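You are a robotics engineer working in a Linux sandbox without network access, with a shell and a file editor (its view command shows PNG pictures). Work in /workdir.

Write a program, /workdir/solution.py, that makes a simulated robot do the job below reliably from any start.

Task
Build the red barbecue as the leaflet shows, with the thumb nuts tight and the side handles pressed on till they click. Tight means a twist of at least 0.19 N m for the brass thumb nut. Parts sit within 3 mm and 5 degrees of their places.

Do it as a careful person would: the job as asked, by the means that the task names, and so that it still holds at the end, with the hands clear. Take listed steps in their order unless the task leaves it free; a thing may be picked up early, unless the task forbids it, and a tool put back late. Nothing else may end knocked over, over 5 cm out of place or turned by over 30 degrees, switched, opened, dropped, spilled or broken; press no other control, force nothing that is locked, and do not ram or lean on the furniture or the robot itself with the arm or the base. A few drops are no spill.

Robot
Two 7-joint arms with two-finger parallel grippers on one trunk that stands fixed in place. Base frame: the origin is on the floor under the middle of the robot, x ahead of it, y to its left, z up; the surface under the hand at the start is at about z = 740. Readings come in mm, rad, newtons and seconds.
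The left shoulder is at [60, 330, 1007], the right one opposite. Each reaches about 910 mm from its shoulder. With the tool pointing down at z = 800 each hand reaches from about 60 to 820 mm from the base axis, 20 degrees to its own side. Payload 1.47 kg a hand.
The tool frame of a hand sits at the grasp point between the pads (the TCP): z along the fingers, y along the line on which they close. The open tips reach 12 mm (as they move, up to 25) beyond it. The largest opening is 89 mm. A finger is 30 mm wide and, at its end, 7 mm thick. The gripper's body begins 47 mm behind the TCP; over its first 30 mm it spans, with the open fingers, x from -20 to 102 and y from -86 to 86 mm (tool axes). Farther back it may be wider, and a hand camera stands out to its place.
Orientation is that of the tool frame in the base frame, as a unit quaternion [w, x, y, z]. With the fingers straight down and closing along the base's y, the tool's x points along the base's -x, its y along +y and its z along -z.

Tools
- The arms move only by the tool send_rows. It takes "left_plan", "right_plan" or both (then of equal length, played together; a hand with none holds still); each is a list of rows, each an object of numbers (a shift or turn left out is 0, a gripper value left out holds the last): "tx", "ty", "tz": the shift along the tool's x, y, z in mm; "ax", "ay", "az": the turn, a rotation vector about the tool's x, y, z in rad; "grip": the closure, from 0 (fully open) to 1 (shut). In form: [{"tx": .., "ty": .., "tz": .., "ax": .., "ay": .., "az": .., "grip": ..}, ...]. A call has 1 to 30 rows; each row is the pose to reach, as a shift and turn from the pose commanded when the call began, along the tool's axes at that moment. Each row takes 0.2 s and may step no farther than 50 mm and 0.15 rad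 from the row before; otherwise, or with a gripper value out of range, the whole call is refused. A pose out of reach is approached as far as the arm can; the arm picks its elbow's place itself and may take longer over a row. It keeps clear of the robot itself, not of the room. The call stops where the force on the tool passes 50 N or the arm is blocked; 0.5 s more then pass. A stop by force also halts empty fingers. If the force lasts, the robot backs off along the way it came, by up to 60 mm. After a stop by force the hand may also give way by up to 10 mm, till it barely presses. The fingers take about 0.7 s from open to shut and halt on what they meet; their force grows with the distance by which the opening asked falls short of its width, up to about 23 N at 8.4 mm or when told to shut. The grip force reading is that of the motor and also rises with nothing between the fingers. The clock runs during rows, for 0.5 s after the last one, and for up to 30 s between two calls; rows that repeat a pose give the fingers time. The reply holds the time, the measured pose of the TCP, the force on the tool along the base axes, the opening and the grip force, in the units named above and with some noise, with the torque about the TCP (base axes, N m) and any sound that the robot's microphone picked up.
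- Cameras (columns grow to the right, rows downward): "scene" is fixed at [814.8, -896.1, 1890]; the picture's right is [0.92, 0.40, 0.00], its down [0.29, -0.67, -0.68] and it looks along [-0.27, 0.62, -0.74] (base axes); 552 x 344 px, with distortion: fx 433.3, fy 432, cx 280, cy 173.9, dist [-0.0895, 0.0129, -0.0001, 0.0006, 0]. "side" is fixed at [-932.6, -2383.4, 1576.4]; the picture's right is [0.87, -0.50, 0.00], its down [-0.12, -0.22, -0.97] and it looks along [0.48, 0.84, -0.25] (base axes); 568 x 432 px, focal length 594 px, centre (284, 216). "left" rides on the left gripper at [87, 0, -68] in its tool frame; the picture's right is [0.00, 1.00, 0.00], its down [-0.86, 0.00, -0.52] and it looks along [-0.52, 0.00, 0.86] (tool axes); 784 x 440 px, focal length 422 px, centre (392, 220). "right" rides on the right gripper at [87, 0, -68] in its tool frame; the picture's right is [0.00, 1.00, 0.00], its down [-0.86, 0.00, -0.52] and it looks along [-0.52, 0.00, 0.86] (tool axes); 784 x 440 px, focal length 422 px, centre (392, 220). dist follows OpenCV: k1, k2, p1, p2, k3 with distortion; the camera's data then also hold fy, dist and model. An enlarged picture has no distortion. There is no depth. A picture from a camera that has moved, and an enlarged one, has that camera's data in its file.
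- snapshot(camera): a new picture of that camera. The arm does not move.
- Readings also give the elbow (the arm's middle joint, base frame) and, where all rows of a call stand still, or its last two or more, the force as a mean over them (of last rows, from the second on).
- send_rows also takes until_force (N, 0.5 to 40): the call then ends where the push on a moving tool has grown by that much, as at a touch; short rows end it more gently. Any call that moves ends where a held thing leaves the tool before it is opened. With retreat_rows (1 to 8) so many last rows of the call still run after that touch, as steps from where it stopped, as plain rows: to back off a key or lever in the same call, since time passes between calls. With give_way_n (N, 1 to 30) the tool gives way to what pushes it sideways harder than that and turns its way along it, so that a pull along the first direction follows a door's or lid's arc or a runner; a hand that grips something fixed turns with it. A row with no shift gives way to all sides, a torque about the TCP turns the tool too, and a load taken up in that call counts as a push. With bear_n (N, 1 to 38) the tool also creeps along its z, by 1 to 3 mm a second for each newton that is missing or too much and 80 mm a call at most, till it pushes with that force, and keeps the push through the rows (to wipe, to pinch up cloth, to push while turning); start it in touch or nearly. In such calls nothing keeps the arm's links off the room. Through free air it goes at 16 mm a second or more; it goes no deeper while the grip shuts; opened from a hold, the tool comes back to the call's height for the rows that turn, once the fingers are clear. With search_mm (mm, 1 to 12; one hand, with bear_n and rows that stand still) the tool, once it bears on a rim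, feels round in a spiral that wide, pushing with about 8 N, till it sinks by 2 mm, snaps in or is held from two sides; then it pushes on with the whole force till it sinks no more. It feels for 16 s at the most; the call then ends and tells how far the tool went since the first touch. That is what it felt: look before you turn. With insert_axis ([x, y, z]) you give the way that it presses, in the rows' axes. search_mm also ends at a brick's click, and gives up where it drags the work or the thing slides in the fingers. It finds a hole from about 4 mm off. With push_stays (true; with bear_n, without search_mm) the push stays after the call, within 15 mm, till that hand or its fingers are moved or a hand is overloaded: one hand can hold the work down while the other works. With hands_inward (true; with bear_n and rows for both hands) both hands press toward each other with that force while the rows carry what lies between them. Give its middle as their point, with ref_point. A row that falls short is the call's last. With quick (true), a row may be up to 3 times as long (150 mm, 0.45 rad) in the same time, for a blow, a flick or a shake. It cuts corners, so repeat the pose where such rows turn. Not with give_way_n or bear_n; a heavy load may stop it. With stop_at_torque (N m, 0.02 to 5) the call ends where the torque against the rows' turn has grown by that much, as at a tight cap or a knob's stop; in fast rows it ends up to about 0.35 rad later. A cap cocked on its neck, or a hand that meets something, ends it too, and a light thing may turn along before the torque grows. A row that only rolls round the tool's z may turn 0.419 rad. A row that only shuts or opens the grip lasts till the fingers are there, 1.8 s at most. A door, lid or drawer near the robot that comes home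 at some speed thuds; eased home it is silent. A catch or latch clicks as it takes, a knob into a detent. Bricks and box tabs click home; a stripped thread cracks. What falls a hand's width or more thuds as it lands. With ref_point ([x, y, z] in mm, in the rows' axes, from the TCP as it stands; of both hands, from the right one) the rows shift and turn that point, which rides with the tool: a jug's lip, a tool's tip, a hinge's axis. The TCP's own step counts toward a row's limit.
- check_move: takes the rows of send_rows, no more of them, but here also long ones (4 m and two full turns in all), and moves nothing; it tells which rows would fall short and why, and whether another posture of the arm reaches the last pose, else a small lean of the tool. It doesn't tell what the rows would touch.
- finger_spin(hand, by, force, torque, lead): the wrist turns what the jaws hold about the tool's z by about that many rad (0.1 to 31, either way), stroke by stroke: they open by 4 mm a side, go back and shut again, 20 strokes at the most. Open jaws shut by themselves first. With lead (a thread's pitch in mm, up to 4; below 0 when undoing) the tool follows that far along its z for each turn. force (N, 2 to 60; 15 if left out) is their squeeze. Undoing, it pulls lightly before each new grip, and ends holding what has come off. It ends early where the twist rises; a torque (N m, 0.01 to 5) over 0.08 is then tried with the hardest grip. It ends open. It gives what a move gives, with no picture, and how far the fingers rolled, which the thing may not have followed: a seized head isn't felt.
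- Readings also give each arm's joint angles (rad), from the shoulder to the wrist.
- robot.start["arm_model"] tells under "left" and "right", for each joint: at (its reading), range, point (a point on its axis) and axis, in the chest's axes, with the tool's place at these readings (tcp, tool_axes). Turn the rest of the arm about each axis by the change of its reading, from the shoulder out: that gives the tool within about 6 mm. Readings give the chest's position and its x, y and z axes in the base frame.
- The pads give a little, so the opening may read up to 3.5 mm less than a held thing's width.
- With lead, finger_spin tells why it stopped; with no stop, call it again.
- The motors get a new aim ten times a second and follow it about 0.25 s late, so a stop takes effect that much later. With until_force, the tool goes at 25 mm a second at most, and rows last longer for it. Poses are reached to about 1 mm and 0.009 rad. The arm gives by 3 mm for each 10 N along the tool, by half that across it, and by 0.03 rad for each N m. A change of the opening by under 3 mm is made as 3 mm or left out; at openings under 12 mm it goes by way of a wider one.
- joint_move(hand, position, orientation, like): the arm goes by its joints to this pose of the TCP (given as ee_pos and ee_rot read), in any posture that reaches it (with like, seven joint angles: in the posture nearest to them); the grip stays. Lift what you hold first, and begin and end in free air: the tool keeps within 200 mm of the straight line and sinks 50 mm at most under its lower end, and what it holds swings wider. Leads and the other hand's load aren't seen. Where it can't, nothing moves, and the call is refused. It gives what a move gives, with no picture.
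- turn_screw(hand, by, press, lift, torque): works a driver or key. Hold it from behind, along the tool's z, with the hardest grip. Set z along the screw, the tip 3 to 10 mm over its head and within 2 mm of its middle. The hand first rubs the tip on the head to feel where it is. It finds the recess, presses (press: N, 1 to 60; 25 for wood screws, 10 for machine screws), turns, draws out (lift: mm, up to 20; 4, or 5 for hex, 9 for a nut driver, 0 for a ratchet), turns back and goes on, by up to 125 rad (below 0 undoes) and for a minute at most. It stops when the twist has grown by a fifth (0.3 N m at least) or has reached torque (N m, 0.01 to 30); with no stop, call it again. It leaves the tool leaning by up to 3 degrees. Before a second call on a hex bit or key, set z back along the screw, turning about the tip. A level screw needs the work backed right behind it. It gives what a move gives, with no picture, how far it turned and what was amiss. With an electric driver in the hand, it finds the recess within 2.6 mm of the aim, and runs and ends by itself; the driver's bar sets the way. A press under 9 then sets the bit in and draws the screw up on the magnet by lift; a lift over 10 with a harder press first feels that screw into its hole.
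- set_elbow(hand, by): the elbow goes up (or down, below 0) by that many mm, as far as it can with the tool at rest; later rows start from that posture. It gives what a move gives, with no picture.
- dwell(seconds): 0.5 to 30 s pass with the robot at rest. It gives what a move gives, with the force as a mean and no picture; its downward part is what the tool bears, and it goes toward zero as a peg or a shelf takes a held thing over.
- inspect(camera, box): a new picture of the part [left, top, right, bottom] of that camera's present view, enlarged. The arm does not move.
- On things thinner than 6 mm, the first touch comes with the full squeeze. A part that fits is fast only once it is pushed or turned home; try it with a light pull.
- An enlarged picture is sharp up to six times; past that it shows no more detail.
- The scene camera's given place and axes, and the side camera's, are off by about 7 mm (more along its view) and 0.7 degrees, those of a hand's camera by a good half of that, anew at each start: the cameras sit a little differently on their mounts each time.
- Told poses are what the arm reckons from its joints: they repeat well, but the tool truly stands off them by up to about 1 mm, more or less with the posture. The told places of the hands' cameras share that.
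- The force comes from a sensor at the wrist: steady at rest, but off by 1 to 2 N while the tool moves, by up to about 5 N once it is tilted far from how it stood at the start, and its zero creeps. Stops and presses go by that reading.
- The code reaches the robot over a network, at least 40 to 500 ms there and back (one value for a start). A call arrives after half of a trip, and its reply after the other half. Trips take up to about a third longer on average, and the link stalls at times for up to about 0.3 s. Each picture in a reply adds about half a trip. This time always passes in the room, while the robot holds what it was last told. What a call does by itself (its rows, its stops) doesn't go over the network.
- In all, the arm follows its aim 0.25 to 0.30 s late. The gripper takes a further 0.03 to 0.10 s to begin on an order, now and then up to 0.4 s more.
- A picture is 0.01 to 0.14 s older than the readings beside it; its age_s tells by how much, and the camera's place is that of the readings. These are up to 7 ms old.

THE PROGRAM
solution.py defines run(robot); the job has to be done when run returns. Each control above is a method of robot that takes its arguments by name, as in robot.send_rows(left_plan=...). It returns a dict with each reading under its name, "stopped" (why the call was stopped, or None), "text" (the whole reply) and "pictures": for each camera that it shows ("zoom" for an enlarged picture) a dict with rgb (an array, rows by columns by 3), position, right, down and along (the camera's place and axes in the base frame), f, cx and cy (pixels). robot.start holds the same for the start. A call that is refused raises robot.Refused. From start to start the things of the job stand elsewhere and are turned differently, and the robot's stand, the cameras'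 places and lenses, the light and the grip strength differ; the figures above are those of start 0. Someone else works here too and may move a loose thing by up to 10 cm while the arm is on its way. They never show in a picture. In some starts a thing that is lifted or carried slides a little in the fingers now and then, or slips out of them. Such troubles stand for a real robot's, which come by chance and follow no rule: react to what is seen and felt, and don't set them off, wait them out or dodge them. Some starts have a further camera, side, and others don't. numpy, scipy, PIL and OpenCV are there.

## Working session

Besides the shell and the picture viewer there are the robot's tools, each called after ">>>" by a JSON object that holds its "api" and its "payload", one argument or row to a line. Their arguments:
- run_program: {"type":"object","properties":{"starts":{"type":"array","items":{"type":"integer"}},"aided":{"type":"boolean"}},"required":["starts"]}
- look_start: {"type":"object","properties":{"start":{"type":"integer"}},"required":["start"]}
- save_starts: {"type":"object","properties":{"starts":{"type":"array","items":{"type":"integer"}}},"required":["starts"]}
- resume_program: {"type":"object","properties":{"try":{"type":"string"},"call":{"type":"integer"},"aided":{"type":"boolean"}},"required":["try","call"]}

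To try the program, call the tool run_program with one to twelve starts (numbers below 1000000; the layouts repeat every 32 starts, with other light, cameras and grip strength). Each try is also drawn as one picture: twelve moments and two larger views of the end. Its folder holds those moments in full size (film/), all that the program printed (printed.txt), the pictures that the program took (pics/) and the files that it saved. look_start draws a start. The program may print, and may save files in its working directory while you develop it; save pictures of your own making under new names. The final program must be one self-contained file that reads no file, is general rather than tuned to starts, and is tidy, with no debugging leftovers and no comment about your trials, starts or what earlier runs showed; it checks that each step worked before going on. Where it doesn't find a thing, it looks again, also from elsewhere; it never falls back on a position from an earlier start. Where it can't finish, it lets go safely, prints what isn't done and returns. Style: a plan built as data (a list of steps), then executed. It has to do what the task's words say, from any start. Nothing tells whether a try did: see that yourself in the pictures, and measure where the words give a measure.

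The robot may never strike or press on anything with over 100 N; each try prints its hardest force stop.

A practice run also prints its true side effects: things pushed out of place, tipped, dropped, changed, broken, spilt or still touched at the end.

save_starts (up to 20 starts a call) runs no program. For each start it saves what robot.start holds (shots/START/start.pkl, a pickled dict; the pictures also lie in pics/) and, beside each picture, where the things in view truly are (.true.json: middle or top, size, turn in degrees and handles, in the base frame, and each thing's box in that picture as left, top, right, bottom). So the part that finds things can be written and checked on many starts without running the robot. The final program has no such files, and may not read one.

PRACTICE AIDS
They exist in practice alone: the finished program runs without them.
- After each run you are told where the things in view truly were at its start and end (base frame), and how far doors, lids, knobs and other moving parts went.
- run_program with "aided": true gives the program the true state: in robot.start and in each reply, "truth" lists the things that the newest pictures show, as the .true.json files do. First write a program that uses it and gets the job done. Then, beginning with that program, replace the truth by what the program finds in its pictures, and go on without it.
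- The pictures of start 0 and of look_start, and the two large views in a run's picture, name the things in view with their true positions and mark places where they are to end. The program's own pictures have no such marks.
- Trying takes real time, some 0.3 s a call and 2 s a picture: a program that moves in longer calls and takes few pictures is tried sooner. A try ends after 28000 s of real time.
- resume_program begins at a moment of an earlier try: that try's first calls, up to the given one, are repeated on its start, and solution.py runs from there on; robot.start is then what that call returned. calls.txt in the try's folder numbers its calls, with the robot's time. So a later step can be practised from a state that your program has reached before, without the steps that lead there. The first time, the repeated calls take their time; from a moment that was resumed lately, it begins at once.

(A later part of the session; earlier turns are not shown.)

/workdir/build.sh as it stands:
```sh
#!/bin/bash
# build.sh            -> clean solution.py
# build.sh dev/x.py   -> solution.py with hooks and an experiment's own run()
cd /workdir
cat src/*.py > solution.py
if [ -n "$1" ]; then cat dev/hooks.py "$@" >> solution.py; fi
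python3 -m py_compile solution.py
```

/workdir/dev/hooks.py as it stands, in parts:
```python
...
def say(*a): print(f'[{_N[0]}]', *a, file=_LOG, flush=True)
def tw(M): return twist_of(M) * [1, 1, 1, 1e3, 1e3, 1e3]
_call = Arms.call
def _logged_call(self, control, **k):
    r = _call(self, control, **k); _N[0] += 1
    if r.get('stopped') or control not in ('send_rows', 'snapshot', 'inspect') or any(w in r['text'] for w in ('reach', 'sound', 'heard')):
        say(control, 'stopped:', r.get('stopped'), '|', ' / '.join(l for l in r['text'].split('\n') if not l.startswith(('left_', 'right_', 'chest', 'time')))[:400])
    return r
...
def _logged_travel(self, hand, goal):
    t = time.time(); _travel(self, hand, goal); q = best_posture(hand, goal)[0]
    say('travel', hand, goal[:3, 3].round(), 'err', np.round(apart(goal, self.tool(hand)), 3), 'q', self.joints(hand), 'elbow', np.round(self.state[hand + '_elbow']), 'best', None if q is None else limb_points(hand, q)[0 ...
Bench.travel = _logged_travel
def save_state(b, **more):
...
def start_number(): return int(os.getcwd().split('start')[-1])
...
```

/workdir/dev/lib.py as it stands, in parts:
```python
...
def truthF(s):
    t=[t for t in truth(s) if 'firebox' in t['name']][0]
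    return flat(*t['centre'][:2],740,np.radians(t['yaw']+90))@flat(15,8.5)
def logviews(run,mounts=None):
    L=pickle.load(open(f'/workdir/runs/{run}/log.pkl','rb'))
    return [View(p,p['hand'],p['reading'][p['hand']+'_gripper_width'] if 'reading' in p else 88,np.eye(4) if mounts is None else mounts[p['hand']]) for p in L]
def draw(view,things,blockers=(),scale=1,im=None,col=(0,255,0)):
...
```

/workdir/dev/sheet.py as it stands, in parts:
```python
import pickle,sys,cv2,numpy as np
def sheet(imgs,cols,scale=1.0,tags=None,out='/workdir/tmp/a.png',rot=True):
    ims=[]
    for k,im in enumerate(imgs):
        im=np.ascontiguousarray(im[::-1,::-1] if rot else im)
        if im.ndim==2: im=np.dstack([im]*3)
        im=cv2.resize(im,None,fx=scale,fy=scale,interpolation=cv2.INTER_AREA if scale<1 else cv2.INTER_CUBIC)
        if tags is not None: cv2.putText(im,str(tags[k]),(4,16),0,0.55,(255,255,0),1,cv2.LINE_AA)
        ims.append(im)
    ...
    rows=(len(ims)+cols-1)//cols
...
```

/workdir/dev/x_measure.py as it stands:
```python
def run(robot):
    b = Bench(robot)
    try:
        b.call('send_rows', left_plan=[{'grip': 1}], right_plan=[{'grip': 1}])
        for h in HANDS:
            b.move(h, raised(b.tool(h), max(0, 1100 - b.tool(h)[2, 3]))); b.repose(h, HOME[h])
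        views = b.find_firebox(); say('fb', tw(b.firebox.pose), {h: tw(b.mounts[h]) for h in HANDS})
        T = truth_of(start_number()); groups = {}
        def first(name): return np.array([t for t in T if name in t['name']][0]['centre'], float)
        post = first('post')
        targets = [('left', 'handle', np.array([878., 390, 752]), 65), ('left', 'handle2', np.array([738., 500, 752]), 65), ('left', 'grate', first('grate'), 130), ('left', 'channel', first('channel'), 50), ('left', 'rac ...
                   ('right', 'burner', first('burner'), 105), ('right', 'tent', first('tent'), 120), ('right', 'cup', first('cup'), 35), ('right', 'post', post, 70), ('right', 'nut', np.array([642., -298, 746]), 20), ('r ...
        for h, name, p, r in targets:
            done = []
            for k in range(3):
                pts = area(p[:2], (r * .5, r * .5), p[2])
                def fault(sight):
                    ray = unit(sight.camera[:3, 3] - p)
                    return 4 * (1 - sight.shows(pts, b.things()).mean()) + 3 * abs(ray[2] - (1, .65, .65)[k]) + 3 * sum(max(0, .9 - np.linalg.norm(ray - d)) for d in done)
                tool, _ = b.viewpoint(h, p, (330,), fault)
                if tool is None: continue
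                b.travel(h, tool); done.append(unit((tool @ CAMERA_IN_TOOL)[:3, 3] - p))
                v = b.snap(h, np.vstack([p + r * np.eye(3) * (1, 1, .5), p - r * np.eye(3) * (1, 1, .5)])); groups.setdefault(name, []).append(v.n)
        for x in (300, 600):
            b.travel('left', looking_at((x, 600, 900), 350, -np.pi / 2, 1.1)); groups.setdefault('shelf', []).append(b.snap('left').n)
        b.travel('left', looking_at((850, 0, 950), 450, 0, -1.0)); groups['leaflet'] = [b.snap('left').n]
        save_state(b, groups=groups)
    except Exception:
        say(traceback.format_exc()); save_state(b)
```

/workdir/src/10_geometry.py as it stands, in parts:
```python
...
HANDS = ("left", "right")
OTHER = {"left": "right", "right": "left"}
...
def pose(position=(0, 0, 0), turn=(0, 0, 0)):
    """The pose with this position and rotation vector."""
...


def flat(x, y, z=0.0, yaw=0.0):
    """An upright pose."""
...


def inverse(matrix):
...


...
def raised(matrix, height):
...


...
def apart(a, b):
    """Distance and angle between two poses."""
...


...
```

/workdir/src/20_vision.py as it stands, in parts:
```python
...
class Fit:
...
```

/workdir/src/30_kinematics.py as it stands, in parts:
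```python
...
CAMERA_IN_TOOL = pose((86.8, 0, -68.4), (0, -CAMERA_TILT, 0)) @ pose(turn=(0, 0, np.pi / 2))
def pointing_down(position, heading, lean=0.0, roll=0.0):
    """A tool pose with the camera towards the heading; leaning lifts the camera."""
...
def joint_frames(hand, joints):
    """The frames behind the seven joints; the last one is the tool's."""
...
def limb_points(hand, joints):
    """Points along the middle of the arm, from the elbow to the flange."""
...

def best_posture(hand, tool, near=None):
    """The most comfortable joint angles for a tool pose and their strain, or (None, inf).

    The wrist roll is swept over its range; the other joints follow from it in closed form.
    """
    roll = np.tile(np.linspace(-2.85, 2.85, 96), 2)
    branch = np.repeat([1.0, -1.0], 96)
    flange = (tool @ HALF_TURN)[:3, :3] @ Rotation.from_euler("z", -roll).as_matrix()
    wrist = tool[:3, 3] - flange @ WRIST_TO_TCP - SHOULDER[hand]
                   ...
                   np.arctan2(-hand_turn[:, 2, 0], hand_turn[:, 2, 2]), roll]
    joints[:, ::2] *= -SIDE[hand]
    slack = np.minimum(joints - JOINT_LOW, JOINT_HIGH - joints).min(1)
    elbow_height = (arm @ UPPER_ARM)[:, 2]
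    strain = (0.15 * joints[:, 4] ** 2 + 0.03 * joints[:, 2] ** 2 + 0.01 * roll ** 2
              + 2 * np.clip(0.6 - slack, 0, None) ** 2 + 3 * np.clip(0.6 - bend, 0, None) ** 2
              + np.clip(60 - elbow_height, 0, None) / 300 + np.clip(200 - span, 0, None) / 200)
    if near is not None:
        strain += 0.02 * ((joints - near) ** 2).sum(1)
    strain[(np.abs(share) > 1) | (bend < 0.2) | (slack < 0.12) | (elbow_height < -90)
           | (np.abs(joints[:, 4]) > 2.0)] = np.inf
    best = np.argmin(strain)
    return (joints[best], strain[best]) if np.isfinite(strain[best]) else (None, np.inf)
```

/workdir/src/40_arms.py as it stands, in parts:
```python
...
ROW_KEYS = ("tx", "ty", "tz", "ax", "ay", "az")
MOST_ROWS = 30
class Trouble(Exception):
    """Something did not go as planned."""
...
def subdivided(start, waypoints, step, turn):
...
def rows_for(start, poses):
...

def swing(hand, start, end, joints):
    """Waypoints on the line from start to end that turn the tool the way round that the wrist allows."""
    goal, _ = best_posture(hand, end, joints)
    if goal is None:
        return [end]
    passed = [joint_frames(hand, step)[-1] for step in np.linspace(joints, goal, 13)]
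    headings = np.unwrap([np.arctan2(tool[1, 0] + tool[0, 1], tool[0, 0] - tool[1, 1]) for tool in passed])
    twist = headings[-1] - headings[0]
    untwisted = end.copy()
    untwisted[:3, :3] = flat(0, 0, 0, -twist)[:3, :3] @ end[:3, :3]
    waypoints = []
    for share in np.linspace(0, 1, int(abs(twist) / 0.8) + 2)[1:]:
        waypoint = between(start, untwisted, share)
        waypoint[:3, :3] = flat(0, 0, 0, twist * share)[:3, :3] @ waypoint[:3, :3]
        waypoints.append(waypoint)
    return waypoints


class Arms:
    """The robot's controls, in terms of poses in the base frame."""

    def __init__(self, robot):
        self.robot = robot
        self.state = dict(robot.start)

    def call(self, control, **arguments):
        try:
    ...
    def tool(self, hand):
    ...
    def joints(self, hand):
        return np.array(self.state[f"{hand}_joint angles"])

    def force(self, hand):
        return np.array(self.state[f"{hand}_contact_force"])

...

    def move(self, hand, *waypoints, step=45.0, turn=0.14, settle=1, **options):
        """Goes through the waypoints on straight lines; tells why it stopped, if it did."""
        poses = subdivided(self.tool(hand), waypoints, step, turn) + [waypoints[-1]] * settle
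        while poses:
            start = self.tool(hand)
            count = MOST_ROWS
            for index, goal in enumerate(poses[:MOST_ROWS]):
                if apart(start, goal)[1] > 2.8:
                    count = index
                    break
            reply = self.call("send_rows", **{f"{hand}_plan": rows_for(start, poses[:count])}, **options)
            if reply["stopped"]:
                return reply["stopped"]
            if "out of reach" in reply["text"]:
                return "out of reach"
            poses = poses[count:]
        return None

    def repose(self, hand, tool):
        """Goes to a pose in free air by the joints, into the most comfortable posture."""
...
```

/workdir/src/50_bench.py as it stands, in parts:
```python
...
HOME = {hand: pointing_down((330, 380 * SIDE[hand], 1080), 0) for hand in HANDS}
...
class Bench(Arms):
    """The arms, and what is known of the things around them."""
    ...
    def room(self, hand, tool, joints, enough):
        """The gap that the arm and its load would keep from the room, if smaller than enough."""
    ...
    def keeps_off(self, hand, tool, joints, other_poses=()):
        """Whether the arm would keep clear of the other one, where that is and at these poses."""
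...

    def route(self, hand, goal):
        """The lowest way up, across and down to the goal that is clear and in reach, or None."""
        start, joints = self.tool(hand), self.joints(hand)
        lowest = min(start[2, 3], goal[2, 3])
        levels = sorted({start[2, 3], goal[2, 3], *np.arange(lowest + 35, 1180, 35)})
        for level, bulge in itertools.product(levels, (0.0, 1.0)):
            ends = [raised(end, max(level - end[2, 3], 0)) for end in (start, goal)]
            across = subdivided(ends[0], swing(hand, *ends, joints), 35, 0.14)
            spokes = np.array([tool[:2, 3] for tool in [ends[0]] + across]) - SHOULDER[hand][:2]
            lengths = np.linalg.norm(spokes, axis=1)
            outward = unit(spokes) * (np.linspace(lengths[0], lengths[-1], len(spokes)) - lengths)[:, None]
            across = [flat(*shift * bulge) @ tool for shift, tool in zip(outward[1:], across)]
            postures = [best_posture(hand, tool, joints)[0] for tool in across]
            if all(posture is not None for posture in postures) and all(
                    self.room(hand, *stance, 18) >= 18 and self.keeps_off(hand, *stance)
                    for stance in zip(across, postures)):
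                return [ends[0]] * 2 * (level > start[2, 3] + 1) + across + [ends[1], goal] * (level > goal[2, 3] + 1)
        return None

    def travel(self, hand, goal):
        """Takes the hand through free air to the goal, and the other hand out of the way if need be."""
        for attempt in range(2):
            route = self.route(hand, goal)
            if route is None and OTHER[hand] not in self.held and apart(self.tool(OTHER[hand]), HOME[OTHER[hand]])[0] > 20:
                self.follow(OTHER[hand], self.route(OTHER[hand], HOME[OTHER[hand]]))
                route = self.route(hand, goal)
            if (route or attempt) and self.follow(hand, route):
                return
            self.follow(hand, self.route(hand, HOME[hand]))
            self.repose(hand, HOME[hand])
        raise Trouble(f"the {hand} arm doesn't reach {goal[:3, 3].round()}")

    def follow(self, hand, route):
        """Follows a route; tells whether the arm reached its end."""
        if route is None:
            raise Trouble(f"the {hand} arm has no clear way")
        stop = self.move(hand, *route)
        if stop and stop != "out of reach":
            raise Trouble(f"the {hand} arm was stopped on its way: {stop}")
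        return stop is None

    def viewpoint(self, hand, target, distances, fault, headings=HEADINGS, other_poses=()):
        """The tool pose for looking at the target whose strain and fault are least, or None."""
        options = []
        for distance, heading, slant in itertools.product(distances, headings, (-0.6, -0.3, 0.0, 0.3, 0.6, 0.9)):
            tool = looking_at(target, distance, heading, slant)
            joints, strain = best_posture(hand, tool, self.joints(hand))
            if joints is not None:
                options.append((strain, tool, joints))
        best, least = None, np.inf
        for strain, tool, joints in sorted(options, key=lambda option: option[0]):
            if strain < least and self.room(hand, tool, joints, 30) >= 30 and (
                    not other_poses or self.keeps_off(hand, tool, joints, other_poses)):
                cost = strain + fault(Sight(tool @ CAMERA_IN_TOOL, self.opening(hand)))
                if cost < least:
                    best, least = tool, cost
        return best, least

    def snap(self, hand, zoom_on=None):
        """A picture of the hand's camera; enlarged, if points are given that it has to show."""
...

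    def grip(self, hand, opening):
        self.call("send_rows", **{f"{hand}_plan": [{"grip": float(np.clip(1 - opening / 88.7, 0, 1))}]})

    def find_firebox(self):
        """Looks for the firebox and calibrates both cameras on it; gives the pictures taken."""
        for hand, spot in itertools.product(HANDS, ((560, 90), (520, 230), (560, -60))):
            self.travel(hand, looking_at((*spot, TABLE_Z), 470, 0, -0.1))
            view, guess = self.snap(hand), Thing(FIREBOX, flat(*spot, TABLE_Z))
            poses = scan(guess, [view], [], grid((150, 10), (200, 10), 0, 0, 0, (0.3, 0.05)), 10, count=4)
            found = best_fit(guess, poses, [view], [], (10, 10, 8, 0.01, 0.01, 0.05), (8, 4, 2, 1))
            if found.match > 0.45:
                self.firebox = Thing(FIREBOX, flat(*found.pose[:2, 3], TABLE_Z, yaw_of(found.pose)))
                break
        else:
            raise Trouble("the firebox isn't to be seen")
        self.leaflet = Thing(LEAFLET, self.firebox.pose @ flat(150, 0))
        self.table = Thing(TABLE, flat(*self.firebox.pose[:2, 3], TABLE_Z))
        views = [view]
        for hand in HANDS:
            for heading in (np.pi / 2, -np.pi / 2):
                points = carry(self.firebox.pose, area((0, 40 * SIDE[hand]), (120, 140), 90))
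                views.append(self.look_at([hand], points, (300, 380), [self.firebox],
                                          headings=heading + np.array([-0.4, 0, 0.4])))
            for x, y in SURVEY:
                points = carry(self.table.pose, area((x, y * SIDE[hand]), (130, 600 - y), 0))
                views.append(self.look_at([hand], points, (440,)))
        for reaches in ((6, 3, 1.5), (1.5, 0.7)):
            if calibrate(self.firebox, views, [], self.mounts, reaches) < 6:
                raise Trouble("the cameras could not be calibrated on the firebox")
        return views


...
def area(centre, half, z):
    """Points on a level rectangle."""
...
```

```bash
cd /workdir && python3 - <<'E'
s=open('src/50_bench.py').read()
s=s.replace("""                return [ends[0]] * 2 * (level > start[2, 3] + 1) + across + [ends[1], goal] * (level > goal[2, 3] + 1)
""","""                return (([ends[0]] * 2 if level > start[2, 3] + 1 else []) + across
                        + ([ends[1], goal] if level > goal[2, 3] + 1 else []))
""")
open('src/50_bench.py','w').write(s)
E
cat > dev/mock.py <<'E'
from lib import *
class Mock:
    class Refused(Exception): pass
    def __init__(s):
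        s.T={h:HOME[h] for h in HANDS}; s.q={h:best_posture(h,HOME[h])[0] for h in HANDS}; s.w={h:0. for h in HANDS}; s.t=0; s.start=s.reply()
    def reply(s,text=''):
        r=dict(stopped=None,text=text,time=s.t)
        for h in HANDS:
            x,y,z,w=Rotation.from_matrix(s.T[h][:3,:3]).as_quat()
            r.update({h+'_ee_pos':s.T[h][:3,3].tolist(),h+'_ee_rot':[w,x,y,z],h+'_joint angles':s.q[h],h+'_gripper_width':s.w[h],h+'_contact_force':[0,0,0],h+'_ft_torque':[0,0,0],h+'_elbow':limb_points(h,s.q[h])[0]})
        return r
    def send_rows(s,**k):
        for h in HANDS:
            T0=s.T[h]
            for r in k.get(h+'_plan',[]):
                v=[r.get(n,0) for n in ROW_KEYS]; T=T0@pose(v[:3],v[3:]); d,a=apart(T,s.T[h]); assert d<50.1 and a<.42,(d,a)
                q=best_posture(h,T,s.q[h])[0]; s.t+=.2
                if q is None: return s.reply('out of reach')
                s.T[h],s.q[h]=T,q
                if 'grip' in r: s.w[h]=88.7*(1-r['grip'])
        s.t+=.5; return s.reply()
    def joint_move(s,hand,position,orientation,like):
        w,x,y,z=orientation; s.T[hand]=pose(position,Rotation.from_quat([x,y,z,w]).as_rotvec()); s.q[hand]=np.array(like); s.t+=4; return s.reply()
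    def pic(s,h):
        C=s.T[h]@CAMERA_IN_TOOL; return dict(rgb=np.zeros((440,784,3),np.uint8),position=C[:3,3],right=C[:3,0],down=C[:3,1],along=C[:3,2],f=422,cx=392,cy=220)
    def snapshot(s,camera): return dict(pictures={camera:s.pic(camera)},text='')
    def inspect(s,camera,box): return dict(pictures={'zoom':s.pic(camera)},text='')
E
cat > tmp/z.py <<'E'
import sys; sys.path.insert(0,'/workdir/dev')
import lib
from mock import *
for s in (1,20,19,8):
    t0=time.time(); b=Bench(Mock())
    lib.scan=lambda *a,**k:[]; lib.best_fit=lambda *a,**k:Fit(truthF(s),1); lib.calibrate=lambda *a:9
    V=b.find_firebox(); print(s,b.state['time'],time.time()-t0)
    for v in V: print('  ',v.hand,v.camera[:3,3].round(),v.camera[:3,2].round(2),v.camera[:3,1].round(2))
    b.snap('left',area((500,0),(50,50),750))
E
python3 tmp/z.py 2>&1 | head -40
```

```text
1 38.3 1.2166757583618164
   left [ 513.   90. 1208.] [-0.06  0.   -1.  ] [-1.    0.    0.06]
   left [ 520.  224. 1144.] [ 0.27 -0.63 -0.72] [ 0.28 -0.67  0.69]
   left [ 603.  139. 1193.] [-0.   -0.14 -0.99] [-0.    0.99 -0.14]
   left [ 386.  296. 1180.] [-0.16  0.   -0.99] [-0.99 -0.    0.16]
   left [ 636.  366. 1180.] [-0.16 -0.   -0.99] [-0.99  0.    0.16]
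   left [ 746.  346. 1160.] [ 0.14 -0.   -0.99] [-0.99  0.   -0.14]
   right [ 608. -166. 1193.] [ 0.    0.14 -0.99] [-0.   -0.99 -0.14]
   right [ 608. -351. 1066.] [-0.    0.87 -0.49] [0.   0.49 0.87]
   right [ 386. -324. 1180.] [-0.16  0.   -0.99] [-0.99 -0.    0.16]
   right [ 766. -394. 1160.] [-0.44  0.   -0.9 ] [-0.9  -0.    0.44]
   right [ 746. -374. 1160.] [ 0.14 -0.   -0.99] [-0.99  0.   -0.14]
20 36.69999999999998 1.2422616481781006
   left [ 513.   90. 1208.] [-0.06  0.   -1.  ] [-1.    0.    0.06]
   left [ 519.  151. 1193.] [ 0.    0.14 -0.99] [-0.   -0.99 -0.14]
   left [ 519.  376. 1193.] [-0.   -0.14 -0.99] [ 0.    0.99 -0.14]
   left [ 299.  534. 1180.] [-0.16 -0.   -0.99] [-0.99  0.    0.16]
   left [ 549.  604. 1180.] [-0.16 -0.   -0.99] [-0.99  0.    0.16]
   left [ 789.  584. 1180.] [-0.16 -0.   -0.99] [-0.99  0.    0.16]
   right [ 519.   71. 1193.] [ 0.    0.14 -0.99] [ 0.   -0.99 -0.14]
   right [ 519. -114. 1066.] [-0.    0.87 -0.49] [-0.    0.49  0.87]
   right [ 299.  -87. 1180.] [-0.16  0.   -0.99] [-0.99 -0.    0.16]
   right [ 549. -156. 1180.] [-0.16  0.   -0.99] [-0.99 -0.    0.16]
   right [ 789. -136. 1180.] [-0.16  0.   -0.99] [-0.99 -0.    0.16]
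19 37.499999999999986 1.1173615455627441
   left [ 513.   90. 1208.] [-0.06  0.   -1.  ] [-1.    0.    0.06]
   left [ 556.  234. 1144.] [ 0.27 -0.63 -0.72] [ 0.28 -0.67  0.69]
   left [ 639.  149. 1193.] [-0.   -0.14 -0.99] [-0.    0.99 -0.14]
   left [ 422.  306. 1180.] [-0.16 -0.   -0.99] [-0.99 -0.    0.16]
   left [ 542.  376. 1160.] [ 0.14  0.   -0.99] [-0.99  0.   -0.14]
   left [ 782.  356. 1160.] [ 0.14  0.   -0.99] [-0.99  0.   -0.14]
   right [ 644. -156. 1193.] [ 0.    0.14 -0.99] [ 0.   -0.99 -0.14]
   right [ 644. -341. 1066.] [-0.    0.87 -0.49] [-0.    0.49  0.87]
   right [ 422. -314. 1180.] [-0.16  0.   -0.99] [-0.99 -0.    0.16]
   right [ 672. -384. 1180.] [-0.16 -0.   -0.99] [-0.99  0.    0.16]
   right [ 782. -364. 1160.] [ 0.14 -0.   -0.99] [-0.99  0.   -0.14]
8 39.10000000000001 1.234259843826294
   left [ 513.   90. 1208.] [-0.06  0.   -1.  ] [-1.    0.    0.06]
   left [ 502.  209. 1144.] [ 0.27 -0.63 -0.72] [ 0.28 -0.67  0.69]
   left [ 586.  124. 1193.] [-0.   -0.14 -0.99] [ 0.    0.99 -0.14]
```

```bash
cd /workdir && ./build.sh dev/x_measure.py
```

```text
(no output)
```

>>> {"api": "run_program", "payload": {
  "starts": [65]
}}

```text
start 65: the program ran to its end; ended at 90 s after 45 calls; force stops 0; side effects: none; picture: runs/010_start65/film.png
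truly, at the start (base frame, mm): red firebox middle [591.0, -23.0, 796.0], turned -87.0 degrees; short burner tube middle [368.0, -307.0, 749.0], turned -81.0 degrees; short heat tent middle [588.0, -492.0, 750.0], turned -3.0 degrees; narrow iron grate middle [386.0, 309.0, 746.0], turned -94.0 degrees; short burner tube middle [379.0, -375.0, 749.0], turned -85.0 degrees; short heat tent middle [681.0, -478.0, 750.0], turned -3.0 degrees; narrow iron grate middle [424.0, 467.0, 746.0], turned -90.0 degrees; short burner tube middle [365.0, -451.0, 749.0], turned -82.0 degrees; short heat tent middle [844.0, -482.0, 750.0], turned -47.0 degrees; narrow iron grate middle [635.0, 363.0, 746.0], turned -4.0 degrees; flame channel middle [339.0, 200.0, 747.0], turned 2.0 degrees; rack post middle [494.0, -523.0, 806.0], turned -88.0 degrees; flame channel middle [393.0, -104.0, 747.0], turned -110.0 degrees; rack post middle [496.0, -573.0, 806.0], turned -88.0 degrees; warming rack middle [302.0, -40.0, 748.0], turned -90.0 degrees; grease cup middle [754.0, -315.0, 761.0], turned 99.0 degrees
truly, at the end (base frame, mm): red firebox middle [591.0, -23.0, 796.0], turned -87.0 degrees; short burner tube middle [368.0, -307.0, 749.0], turned -81.0 degrees; short heat tent middle [588.0, -492.0, 750.0], turned -3.0 degrees; narrow iron grate middle [386.0, 309.0, 746.0], turned -94.0 degrees; short burner tube middle [379.0, -375.0, 749.0], turned -85.0 degrees; short heat tent middle [681.0, -478.0, 750.0], turned -3.0 degrees; narrow iron grate middle [424.0, 467.0, 746.0], turned -90.0 degrees; short burner tube middle [365.0, -451.0, 749.0], turned -82.0 degrees; short heat tent middle [844.0, -482.0, 750.0], turned -47.0 degrees; narrow iron grate middle [635.0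, 363.0, 746.0], turned -4.0 degrees; flame channel middle [339.0, 200.0, 747.0], turned 2.0 degrees; rack post middle [494.0, -523.0, 806.0], turned -88.0 degrees; flame channel middle [393.0, -104.0, 747.0], turned -110.0 degrees; rack post middle [496.0, -573.0, 806.0], turned -88.0 degrees; warming rack middle [302.0, -40.0, 748.0], turned -90.0 degrees; grease cup middle [754.0, -315.0, 761.0], turned 99.0 degrees
```

```bash
cd /workdir && cat runs/010_start65/dev.txt | sed 's/  */ /g' | cut -c1-170 | head -70
```

```text
[3] joint_move stopped: None | 
[5] joint_move stopped: None | 
[6] travel left [ 468. 90. 1107.] err [0.71 0.01] q [-0.08 -0.41 0.61 2.12 -0.01 0.94 0.54] elbow [ -13. 294. 1293.] best [ -2. 316. 1298.] t=14
[8] travel left [ 561. 136. 1095.] err [0.69 0.01] q [-0.32 0.1 0.66 1.62 0.1 1.29 2.28] elbow [ 138. 322. 1294.] best [ 135. 311. 1294.] t=19
[11] travel left [ 606. 167. 1085.] err [0.43 0. ] q [-0.62 0.31 0.79 1.57 0.49 1.28 -1.56] elbow [ 182. 372. 1275.] best [ 191. 419. 1259.] t=27
[13] travel left [ 333. 300. 1084.] err [0.56 0.01] q [-0.85 -1.29 0.46 2.54 0.67 1.5 -0.57] elbow [ -99. 113. 1134.] best [-168. 340. 1198.] t=30
[15] travel left [ 583. 370. 1084.] err [0.32 0.01] q [-1.46 -0.42 1.16 1.95 0.57 1.04 -0.47] elbow [ 96. 225. 1283.] best [ 71. 336. 1304.] t=33
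[17] travel left [ 724. 350. 1052.] err [1.06 0.01] q [-2.15 -0.46 1.97 1.79 0.81 0.58 -0.56] elbow [ 181. 234. 1261.] best [ 169. 341. 1284.] t=35
[19] travel right [ 610. -186. 1085.] err [1.25 0. ] q [ 0.27 0.27 -0.34 1.51 0.78 1.46 -1.75] elbow [ 186. -313. 1276.] best [ 193. -430. 1254.] t=39
[22] travel right [ 610. -238. 1050.] err [1.17 0.01] q [ 0.4 0.29 -0.53 1.55 0.67 1.45 1.33] elbow [ 188. -305. 1275.] best [ 184. -355. 1277.] t=45
[24] travel right [ 333. -320. 1084.] err [1.2 0.01] q [ 0.61 -1.13 -0.28 2.58 -0.43 1.32 0.46] elbow [-131. -480. 1178.] best [-169. -333. 1197.] t=49
[26] travel right [ 583. -390. 1084.] err [2.15 0.01] q [ 0.92 -0.23 -0.96 1.97 -0.21 0.93 0.04] elbow [ 71. -387. 1299.] best [ 73. -334. 1304.] t=52
[28] travel right [ 724. -370. 1052.] err [0.72 0.01] q [ 0.79 0.33 -0.94 1.8 0.63 0.51 -0.49] elbow [ 178. -272. 1274.] best [ 170. -346. 1283.] t=54
[29] fb [604.99 -12. 740. 0.09 0.07 51.17] {'left': array([ 2.27, 1.58, 2.02, -2.63, 1. , 1.16]), 'right': array([-2.62, 2.96, -1.98, 3.07, -1.24, -3.23])}
[30] travel left [823. 390. 986.] err [0.7 0.01] q [-2.85 -0.99 2.23 0.86 0.87 1.18 -0.38] elbow [ 324. 294. 1140.] best [ 311. 354. 1165.] t=58
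[34] joint_move stopped: None | 
[35] travel left [749. 315. 940.] err [0.95 0.01] q [ 0.01 0.5 0.09 1.6 -0.55 0.68 -2.17] elbow [ 246. 323. 1239.] best [ 242. 279. 1237.] t=72
[37] travel left [729. 390. 940.] err [0.8 0. ] q [-0.52 0.44 0.46 1.79 -0.28 0.45 -3.06] elbow [ 217. 392. 1252.] best [ 232. 263. 1241.] t=74
[40] travel left [683. 500. 986.] err [0.51 0.01] q [-0.23 0.33 -0.08 1.7 0.2 0.76 -0.42] elbow [ 199. 366. 1267.] best [ 194. 386. 1267.] t=81
[42] travel left [738. 351. 940.] err [1.16 0. ] q [ 0.15 0.89 -0.03 0.87 -0.49 1.48 -1.36] elbow [ 318. 291. 1151.] best [ 312. 264. 1150.] t=85
[45] joint_move stopped: None | 
[45] Traceback (most recent call last):
 File "solution.py", line 1110, in run
 b.travel(h, tool); done.append(unit((tool @ CAMERA_IN_TOOL)[:3, 3] - p))
 ~~~~~~~~^^^^^^^^^
 File "solution.py", line 1081, in _logged_travel
 t = time.time(); _travel(self, hand, goal); q = best_posture(hand, goal)[0]
 ~~~~~~~^^^^^^^^^^^^^^^^^^
 File "solution.py", line 959, in travel
 if (route or attempt) and self.follow(hand, route):
 ~~~~~~~~~~~^^^^^^^^^^^^^
 File "solution.py", line 968, in follow
 raise Trouble(f"the {hand} arm has no clear way")
<run_path>.Trouble: the left arm has no clear way
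```

```bash
cd /workdir && cat > dev/x_jm.py <<'E'

def run(robot):
    b = Bench(robot); s = start_number()
    def jm(h, T):
        q0 = b.joints(h); t = b.state['time']; q = best_posture(h, T)[0]
        try: b.repose(h, T)
        except Trouble as e: say(e); return
        say('jm dq %.2f dt %.1f' % (np.abs(q - q0).max(), b.state['time'] - t), 'qerr', b.joints(h) - q, 'err', tw(inverse(T) @ b.tool(h)).round(1), 'q0', q0.tolist(), 'q', q.round(3).tolist())
    if s == 0:
        jm('right', pointing_down((650, -480, 950), 1.2, 0.3)); return
    for h in HANDS: jm(h, HOME[h])
    h = 'right'
    for T in (pointing_down((400, -350, 1000), 0), pointing_down((420, -350, 1000), 0), pointing_down((600, -300, 950), 1.5), pointing_down((600, -300, 950), -1.5), pointing_down((250, -300, 930), 0), pointing_down((600, 100, 930), 0, .2)):
        jm(h, T)
    G = pointing_down((600, 100, 930), 0, .2)
    b.call('dwell', seconds=1); say('dwell', tw(inverse(G) @ b.tool(h)).round(1))
    for d in ((0, 0, 0), (0, 0, 0), (.5, 0, 0), (0, .5, 0), (-1, -1, 0), (0, 0, -15), (0, 0, 0), (0, 0, 0)):
        G = flat(*d) @ G; b.move(h, G); say('corr', d, tw(inverse(G) @ b.tool(h)).round(1), b.force(h))
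    for d in (.01, -.005, 0):
        G = G @ pose(turn=(0, d, d)); b.move(h, G); say('turn', d, tw(inverse(G) @ b.tool(h)).round(1))
    b.call('check_move', right_plan=rows_for(b.tool(h), [flat(100, 100) @ G, flat(200, 200) @ G]))
    say({k: v for k, v in b.call('check_move', right_plan=rows_for(b.tool(h), [flat(10, 10) @ G])).items() if k != 'pictures'})
E
./build.sh dev/x_jm.py
```

```text
(no output)
```

>>> {"api": "run_program", "payload": {
  "starts": [0,32]
}}

```text
start 0: the program ran to its end; ended at 3 s after 1 calls; force stops 0; side effects: none; picture: runs/011_start0/film.png
truly, at the start (base frame, mm): red firebox middle [494.0, 204.0, 796.0], turned -90.0 degrees; short burner tube middle [327.0, -67.0, 749.0], turned -91.0 degrees; short heat tent middle [527.0, -207.0, 750.0], turned 0.0 degrees; narrow iron grate middle [358.0, 558.0, 746.0], turned -86.0 degrees; short burner tube middle [329.0, -120.0, 749.0], turned -92.0 degrees; short heat tent middle [618.0, -199.0, 750.0], turned 0.0 degrees; narrow iron grate middle [338.0, 717.0, 746.0], turned -86.0 degrees; short burner tube middle [361.0, -190.0, 749.0], turned 88.0 degrees; short heat tent middle [704.0, -196.0, 750.0], turned -6.0 degrees; narrow iron grate middle [610.0, 660.0, 746.0], turned -3.0 degrees; flame channel middle [278.0, 450.0, 747.0], turned 16.0 degrees; rack post middle [451.0, -258.0, 806.0], turned -91.0 degrees; flame channel middle [285.0, -16.0, 747.0], turned 0.0 degrees; rack post middle [450.0, -308.0, 806.0], turned -91.0 degrees; warming rack middle [293.0, 214.0, 748.0], turned -92.0 degrees; grease cup middle [849.0, -149.0, 761.0], turned -1.0 degrees
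truly, at the end (base frame, mm): red firebox middle [494.0, 204.0, 796.0], turned -90.0 degrees; short burner tube middle [327.0, -67.0, 749.0], turned -91.0 degrees; short heat tent middle [527.0, -207.0, 750.0], turned 0.0 degrees; narrow iron grate middle [358.0, 558.0, 746.0], turned -86.0 degrees; short burner tube middle [329.0, -120.0, 749.0], turned -92.0 degrees; short heat tent middle [618.0, -199.0, 750.0], turned 0.0 degrees; narrow iron grate middle [338.0, 717.0, 746.0], turned -86.0 degrees; short burner tube middle [361.0, -190.0, 749.0], turned 88.0 degrees; short heat tent middle [704.0, -196.0, 750.0], turned -6.0 degrees; narrow iron grate middle [610.0, 660.0, 746.0], turned -3.0 degrees; flame channel middle [278.0, 450.0, 747.0], turned 16.0 degrees; rack post middle [451.0, -258.0, 806.0], turned -91.0 degrees; flame channel middle [285.0, -16.0, 747.0], turned 0.0 degrees; rack post middle [450.0, -308.0, 806.0], turned -91.0 degrees; warming rack middle [293.0, 214.0, 748.0], turned -92.0 degrees; grease cup middle [849.0, -149.0, 761.0], turned -1.0 degrees

start 32: the program ran to its end; ended at 38 s after 22 calls; force stops 0; side effects: none; picture: runs/011_start32/film.png
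truly, at the start (base frame, mm): red firebox middle [494.0, 204.0, 796.0], turned -90.0 degrees; short burner tube middle [327.0, -67.0, 749.0], turned -91.0 degrees; short heat tent middle [527.0, -207.0, 750.0], turned 0.0 degrees; narrow iron grate middle [358.0, 558.0, 746.0], turned -86.0 degrees; short burner tube middle [329.0, -120.0, 749.0], turned -92.0 degrees; short heat tent middle [618.0, -199.0, 750.0], turned 0.0 degrees; narrow iron grate middle [338.0, 717.0, 746.0], turned -86.0 degrees; short burner tube middle [361.0, -190.0, 749.0], turned 88.0 degrees; short heat tent middle [704.0, -196.0, 750.0], turned -6.0 degrees; narrow iron grate middle [610.0, 660.0, 746.0], turned -3.0 degrees; flame channel middle [278.0, 450.0, 747.0], turned 16.0 degrees; rack post middle [451.0, -258.0, 806.0], turned -91.0 degrees; flame channel middle [285.0, -16.0, 747.0], turned 0.0 degrees; rack post middle [450.0, -308.0, 806.0], turned -91.0 degrees; warming rack middle [293.0, 214.0, 748.0], turned -92.0 degrees; grease cup middle [849.0, -149.0, 761.0], turned -1.0 degrees
truly, at the end (base frame, mm): red firebox middle [494.0, 204.0, 796.0], turned -90.0 degrees; short burner tube middle [327.0, -67.0, 749.0], turned -91.0 degrees; short heat tent middle [527.0, -207.0, 750.0], turned 0.0 degrees; narrow iron grate middle [358.0, 558.0, 746.0], turned -86.0 degrees; short burner tube middle [329.0, -120.0, 749.0], turned -92.0 degrees; short heat tent middle [618.0, -199.0, 750.0], turned 0.0 degrees; narrow iron grate middle [338.0, 717.0, 746.0], turned -86.0 degrees; short burner tube middle [361.0, -190.0, 749.0], turned 88.0 degrees; short heat tent middle [704.0, -196.0, 750.0], turned -6.0 degrees; narrow iron grate middle [610.0, 660.0, 746.0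], turned -3.0 degrees; flame channel middle [278.0, 450.0, 747.0], turned 16.0 degrees; rack post middle [451.0, -258.0, 806.0], turned -91.0 degrees; flame channel middle [285.0, -16.0, 747.0], turned 0.0 degrees; rack post middle [450.0, -308.0, 806.0], turned -91.0 degrees; warming rack middle [293.0, 214.0, 748.0], turned -92.0 degrees; grease cup middle [849.0, -149.0, 761.0], turned -1.0 degrees
```

```bash
cd /workdir && cat runs/011_start0/dev.txt; grep -v "joint_move stopped" runs/011_start32/dev.txt | sed 's/  */ /g; s/ q0 .*//' | cut -c1-420; ls runs/011_start0/film
```

```text
[1] joint_move stopped: None | 
[1] jm dq 1.69 dt 2.7 qerr [ 0.02 -0.   -0.02 -0.01  0.01  0.   -0.  ] err [-0.  -0.1  0.2  2.7 -1.6 -0.8] q0 [0.977, -0.316, -0.302, 1.895, -0.091, 1.548, -2.445] q [-0.71, 0.519, 0.468, 1.478, 0.08, 1.171, -1.53]
[1] jm dq 2.26 dt 3.4 qerr [ 0.01 0. -0.01 0. -0. 0. 0. ] err [ 0.1 -0.4 0.4 -4. -2. 2. ]
[2] jm dq 2.29 dt 3.5 qerr [ 0.01 -0. -0.01 0. -0.01 -0. 0. ] err [-0.1 0.5 0.7 0. 2. 2. ]
[3] jm dq 0.30 dt 1.4 qerr [-0. -0. 0. 0. 0. -0. -0.] err [ 0.3 -0.2 0.1 0. 2. -2. ]
[4] jm dq 0.07 dt 1.1 qerr [-0.01 -0. 0. 0. 0. -0. -0. ] err [-0.1 0.1 0.1 0. 2. -2. ]
[5] jm dq 1.38 dt 2.5 qerr [ 0. -0. -0.01 0. 0. -0. -0.01] err [ 0.4 -0.1 0.1 0.1 2.8 -2.9]
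[6] jm dq 2.95 dt 4.2 qerr [-0.01 -0. 0. -0. 0. 0. -0.01] err [ 0.7 0.3 0.1 -1.3 -4.3 -4.2]
[7] jm dq 1.43 dt 2.5 qerr [ 0. 0. 0. 0. -0. -0. 0.01] err [-0.3 -0.1 0.5 -2. -0. 4. ]
[8] jm dq 1.79 dt 3.7 qerr [-0.01 -0. 0.01 0. -0.01 -0. 0. ] err [0.7 0.5 0.1 1.8 0.3 2.2]
[9] dwell stopped: None | 
[9] dwell [0.6 0.4 0. 1.8 0.3 2.2]
[10] corr (0, 0, 0) [-0.6 -0.4 -0.2 1.8 2.3 2.2] [0.2 0.3 0. ]
[11] corr (0, 0, 0) [-0.6 -0.2 -0. 1.8 0.3 2.2] [0.2 0.6 0.1]
[12] corr (0.5, 0, 0) [ 0.7 0.2 0.6 -3.6 -1.7 -4.4] [ 0.2 -0.1 -0.2]
[13] corr (0, 0.5, 0) [-0.6 -0.3 -1.2 -3.6 -1.7 -4.4] [ 0. 0. -0.2]
[14] corr (-1, -1, 0) [ 0.5 -0.1 0.5 3.6 -3.6 4.4] [ 0.2 0.1 -0.2]
[15] corr (0, 0, -15) [-0.1 0.4 0.2 -1.6 0.3 -4.2] [0.3 0. 0. ]
[16] corr (0, 0, 0) [-0.1 0.5 0.2 -1.6 0.3 -4.2] [0.5 0.1 0.1]
[17] corr (0, 0, 0) [-0.3 -0.9 0.4 -4.4 0.3 3.6] [0. 0. 0.3]
[18] turn 0.01 [ 0.8 0.7 -0.4 0.6 2.5 4.1]
[19] turn -0.005 [-0.8 -0.2 0.2 3.6 5.5 -0.6]
[20] turn 0 [ 0.6 -0.1 -0.6 1.4 -2.7 1.2]
[21] check_move stopped: None | right hand would fall short: row 1, 2 (row 1: the arm is stretched; short by 83.0 mm and 0.0 rad; no clear posture reaches the last pose from here)
[22] check_move stopped: None | every row is in reach
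[22] {'stopped': None, 'text': 'every row is in reach', 'every row is in reach': ''}
00_0s.png
01_0s.png
02_0s.png
03_0s.png
04_0s.png
05_0s.png
06_3s.png
07_3s.png
08_3s.png
09_3s.png
10_3s.png
11_3s.png
```

```bash
cd /workdir && python3 - <<'E'
s=open('src/40_arms.py').read()
a=s.index('def swing('); b=s.index('class Arms:')
s=s[:a]+s[b:]
s=s.replace('''        self.state = dict(robot.start)
''','''        self.state = dict(robot.start)
        self.aim = {hand: self.tool(hand) for hand in HANDS}
''')
a=s.index('    def move(self')
s=s[:a]+'''    def send(self, hand, poses, **options):
        """Sends one call's rows; tells why the hand stopped short, if it did."""
        reply = self.call("send_rows", **{f"{hand}_plan": rows_for(self.aim[hand], poses)}, **options)
        stop = reply["stopped"] or ("out of reach" if "out of reach" in reply["text"] else None)
        self.aim[hand] = self.tool(hand) if stop or "bear_n" in options or "give_way_n" in options else poses[-1]
        return stop

    def move(self, hand, *waypoints, step=35.0, turn=0.14, **options):
        """Goes through the waypoints on straight lines; tells why it stopped short, if it did."""
        poses = subdivided(self.aim[hand], waypoints, step, turn) + [waypoints[-1]]
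        while poses:
            count = next((index for index, goal in enumerate(poses[:MOST_ROWS])
                          if apart(self.aim[hand], goal)[1] > 2.8), MOST_ROWS)
            stop = self.send(hand, poses[:count], **options)
            if stop:
                return stop
            poses = poses[count:]
        return None

    def swing(self, hand, tool, joints):
        """Goes by the joints to a pose in free air, in the posture nearest to these angles."""
        x, y, z, w = map(float, Rotation.from_matrix(tool[:3, :3]).as_quat())
        stop = self.call("joint_move", hand=hand, position=tool[:3, 3].tolist(), orientation=[w, x, y, z],
                         like=joints.tolist())["stopped"]
        self.aim[hand] = self.tool(hand) if stop else tool
        return stop

    def grip(self, hand, opening):
        self.call("send_rows", **{f"{hand}_plan": [{"grip": float(np.clip(1 - opening / 88.7, 0, 1))}]})
'''
open('src/40_arms.py','w').write(s)
s=open('src/50_bench.py').read()
a=s.index('    def route(self'); b=s.index('    def viewpoint(')
s=s[:a]+'''    def route(self, hand, goal):
        """The lowest clear way to the goal: where to rise to, and the postures from there to above the goal."""
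        start = self.aim[hand]
        for level in sorted({start[2, 3], goal[2, 3], *np.arange(min(start[2, 3], goal[2, 3]) + 30, 1180, 30)}):
            first, last = (raised(end, max(level - end[2, 3], 0)) for end in (start, goal))
            leaving = best_posture(hand, first, self.joints(hand), 1.0)[0] if level > start[2, 3] else self.joints(hand)
            arriving = best_posture(hand, last, self.joints(hand))[0]
            if leaving is None or arriving is None:
                continue
            count = int(max(apart(first, last)[0] / 30, np.abs(arriving - leaving).max() / 0.12)) + 2
            stances = [(joint_frames(hand, joints)[-1], joints) for joints in np.linspace(leaving, arriving, count)[1:]]
            if all(self.room(hand, *stance, 20) >= 20 and self.keeps_off(hand, *stance) for stance in stances[::-1]):
                return first, stances[:-1] + [(last, arriving)]
        return None

    def follow(self, hand, goal):
        """Goes to the goal if there is a clear way; tells whether there was."""
        route = self.route(hand, goal)
        if route is None:
            return False
        first, stances = route
        stop = self.move(hand, first) if apart(first, self.aim[hand])[0] > 1 else None
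        try:
            stop = stop or self.swing(hand, *stances[-1])
        except Trouble:
            stop = self.move(hand, *(tool for tool, _ in stances))
        if not stop and apart(self.aim[hand], goal)[0] > 0.01:
            stop = self.move(hand, goal)
        if stop and stop != "out of reach":
            raise Trouble(f"the {hand} arm was stopped on its way: {stop}")
        return not stop

    def travel(self, hand, goal):
        """Takes the hand through free air to the goal, with the other hand out of the way if need be."""
        if self.follow(hand, goal):
            return
        for mover in (OTHER[hand], hand):
            if (mover == hand or mover not in self.held) and self.follow(mover, HOME[mover]) and self.follow(hand, goal):
                return
        raise Trouble(f"the {hand} arm has no clear way to {goal[:3, 3].round()}")

'''+s[b:]
a=s.index('    def grip(self'); b=s.index('    def find_firebox(')
s=s[:a]+s[b:]
s=s.replace("self.room(hand, tool, joints, 30) >= 30","self.room(hand, tool, joints, 45) >= 45")
open('src/50_bench.py','w').write(s)
s=open('src/30_kinematics.py').read()
s=s.replace("def best_posture(hand, tool, near=None):","def best_posture(hand, tool, near=None, loyalty=0.01):").replace("strain += 0.02 * ((joints","strain += loyalty * ((joints")
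open('src/30_kinematics.py','w').write(s)
s=open('dev/x_measure.py').read()
s=s.replace("b.move(h, raised(b.tool(h), max(0, 1100 - b.tool(h)[2, 3]))); b.repose(h, HOME[h])","b.travel(h, HOME[h])")
s=s.replace("        views = b.find_firebox()","""        h = 'right'; G = pointing_down((600, 0, 1000), 0); b.travel(h, G); G0 = G
        for name, d in (('y', flat(0, .4)), ('x', flat(.4, 0)), ('roll', None)):
            res = []
            for k in [1] * 6 + [-1] * 8 + [1] * 2:
                G = G @ pose(turn=(0, 0, .002 * k)) if d is None else (d if k > 0 else inverse(d)) @ G
                b.move(h, G); e = b.tool(h)[:3, 3] - G[:3, 3]; res.append(tw(inverse(G) @ b.tool(h))[5] if d is None else e['xy'.index(name)])
            say(name, np.round(res, 1))
        b.travel(h, HOME[h])
        views = b.find_firebox()""")
s=s.replace("b.travel(h, tool); done","b.travel(h, tool); done")
open('dev/x_measure.py','w').write(s)
s=open('dev/hooks.py').read()
s=s.replace("control not in ('send_rows', 'snapshot', 'inspect')","control not in ('send_rows', 'snapshot', 'inspect', 'joint_move')")
s=s.replace("    r = _call(self, control, **k); _N[0] += 1\n","""    try: r = _call(self, control, **k)
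    except Trouble as e: say('REFUSED', e); raise
    _N[0] += 1
""")
a=s.index("    say('travel'"); b=s.index("Bench.travel = ")
s=s[:a]+"    say('travel', hand, goal[:3, 3].round(), 'err', np.round(apart(goal, self.tool(hand)), 3), 'q', self.joints(hand).round(1), 't=%.0f' % self.state['time'])\n"+s[b:]
open('dev/hooks.py','w').write(s)
E
python3 tmp/z.py | grep -v '^  '; ./build.sh dev/x_measure.py; cat runs/010_start65/pics/007_left.json
```

```text
1 44 1.2672481536865234
20 44 1.3278393745422363
19 44 1.1728227138519287
8 44 1.3006865978240967cat: runs/010_start65/pics/007_left.json: No such file or directory
```

>>> {"api": "run_program", "payload": {
  "starts": [65]
}}

```text
start 65: the program ran to its end; ended at 138 s after 101 calls; force stops 0; side effects: none; picture: runs/012_start65/film.png
truly, at the start (base frame, mm): red firebox middle [591.0, -23.0, 796.0], turned -87.0 degrees; short burner tube middle [368.0, -307.0, 749.0], turned -81.0 degrees; short heat tent middle [588.0, -492.0, 750.0], turned -3.0 degrees; narrow iron grate middle [386.0, 309.0, 746.0], turned -94.0 degrees; short burner tube middle [379.0, -375.0, 749.0], turned -85.0 degrees; short heat tent middle [681.0, -478.0, 750.0], turned -3.0 degrees; narrow iron grate middle [424.0, 467.0, 746.0], turned -90.0 degrees; short burner tube middle [365.0, -451.0, 749.0], turned -82.0 degrees; short heat tent middle [844.0, -482.0, 750.0], turned -47.0 degrees; narrow iron grate middle [635.0, 363.0, 746.0], turned -4.0 degrees; flame channel middle [339.0, 200.0, 747.0], turned 2.0 degrees; rack post middle [494.0, -523.0, 806.0], turned -88.0 degrees; flame channel middle [393.0, -104.0, 747.0], turned -110.0 degrees; rack post middle [496.0, -573.0, 806.0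], turned -88.0 degrees; warming rack middle [302.0, -40.0, 748.0], turned -90.0 degrees; grease cup middle [754.0, -315.0, 761.0], turned 99.0 degrees
truly, at the end (base frame, mm): red firebox middle [591.0, -23.0, 796.0], turned -87.0 degrees; short burner tube middle [368.0, -307.0, 749.0], turned -81.0 degrees; short heat tent middle [588.0, -492.0, 750.0], turned -3.0 degrees; narrow iron grate middle [386.0, 309.0, 746.0], turned -94.0 degrees; short burner tube middle [379.0, -375.0, 749.0], turned -85.0 degrees; short heat tent middle [681.0, -478.0, 750.0], turned -3.0 degrees; narrow iron grate middle [424.0, 467.0, 746.0], turned -90.0 degrees; short burner tube middle [365.0, -451.0, 749.0], turned -82.0 degrees; short heat tent middle [844.0, -482.0, 750.0], turned -47.0 degrees; narrow iron grate middle [635.0, 363.0, 746.0], turned -4.0 degrees; flame channel middle [339.0, 200.0, 747.0], turned 2.0 degrees; rack post middle [494.0, -523.0, 806.0], turned -88.0 degrees; flame channel middle [393.0, -104.0, 747.0], turned -110.0 degrees; rack post middle [496.0, -573.0, 806.0], turned -88.0 degrees; warming rack middle [302.0, -40.0, 748.0], turned -90.0 degrees; grease cup middle [754.0, -315.0, 761.0], turned 99.0 degrees
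```

```bash
cd /workdir && grep -v travel runs/012_start65/dev.txt | sed 's/  */ /g' | cut -c1-220 | head -30; grep travel runs/012_start65/dev.txt | sed 's/  */ /g' | tail -8
```

```text
[20] y [-0.7 0.3 -0.2 -0.4 0.3 -0.2 0.2 0.6 -0.1 0.4 -0.4 0.1 0.5 -0.4 -0.7 -0.1]
[36] x [-0.6 -0.1 -0.6 0.3 -0.2 -0.6 -0.2 0.2 0.6 0. 0.2 -0.6 -0.2 0.2 -0.2 -0.6]
[52] roll [-4. -6. 2. -0. -2. -4. -2. -0. 2. 4. 6. -2. 0. 2. 0. -2.]
[75] fb [604.76 -11.99 739.95 0.05 0.03 50.29] {'left': array([ 2.27, 1.44, 1.78, -2.83, 1.3 , 2.01]), 'right': array([-2.14, 3.26, -2.31, 3.37, -1.93, -2.11])}
[101] Traceback (most recent call last):
 File "solution.py", line 1104, in run
 ~~~~~~~~^^^^^^^^^
 ~~~~~~~^^^^^^^^^^^^^^^^^^
 raise Trouble(f"the {hand} arm has no clear way to {goal[:3, 3].round()}")
<run_path>.Trouble: the left arm has no clear way to [ 433. -258. 1013.]

[92] travel left [386. 160. 934.] err [1.04 0.01] q [ 0.8 -0. -0. 2.2 -0.4 1.4 -0.7] t=126
[94] travel left [339. 255. 981.] err [0.41 0.01] q [ 0.6 -0.8 -0.5 2.6 -0. 1.1 -1.3] t=128
[96] travel left [414. 71. 935.] err [1.1 0. ] q [ 0.8 0.3 -0.1 1.7 -0.1 1.6 -0.3] t=131
[98] travel left [468. 275. 935.] err [1.33 0. ] q [-0. 0.2 0. 1.9 0.2 1.5 0.4] t=134
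 b.travel(h, tool); done.append(unit((tool @ CAMERA_IN_TOOL)[:3, 3] - p))
 File "solution.py", line 1067, in _logged_travel
 t = time.time(); _travel(self, hand, goal); q = best_posture(hand, goal)[0]
 File "solution.py", line 959, in travel
```

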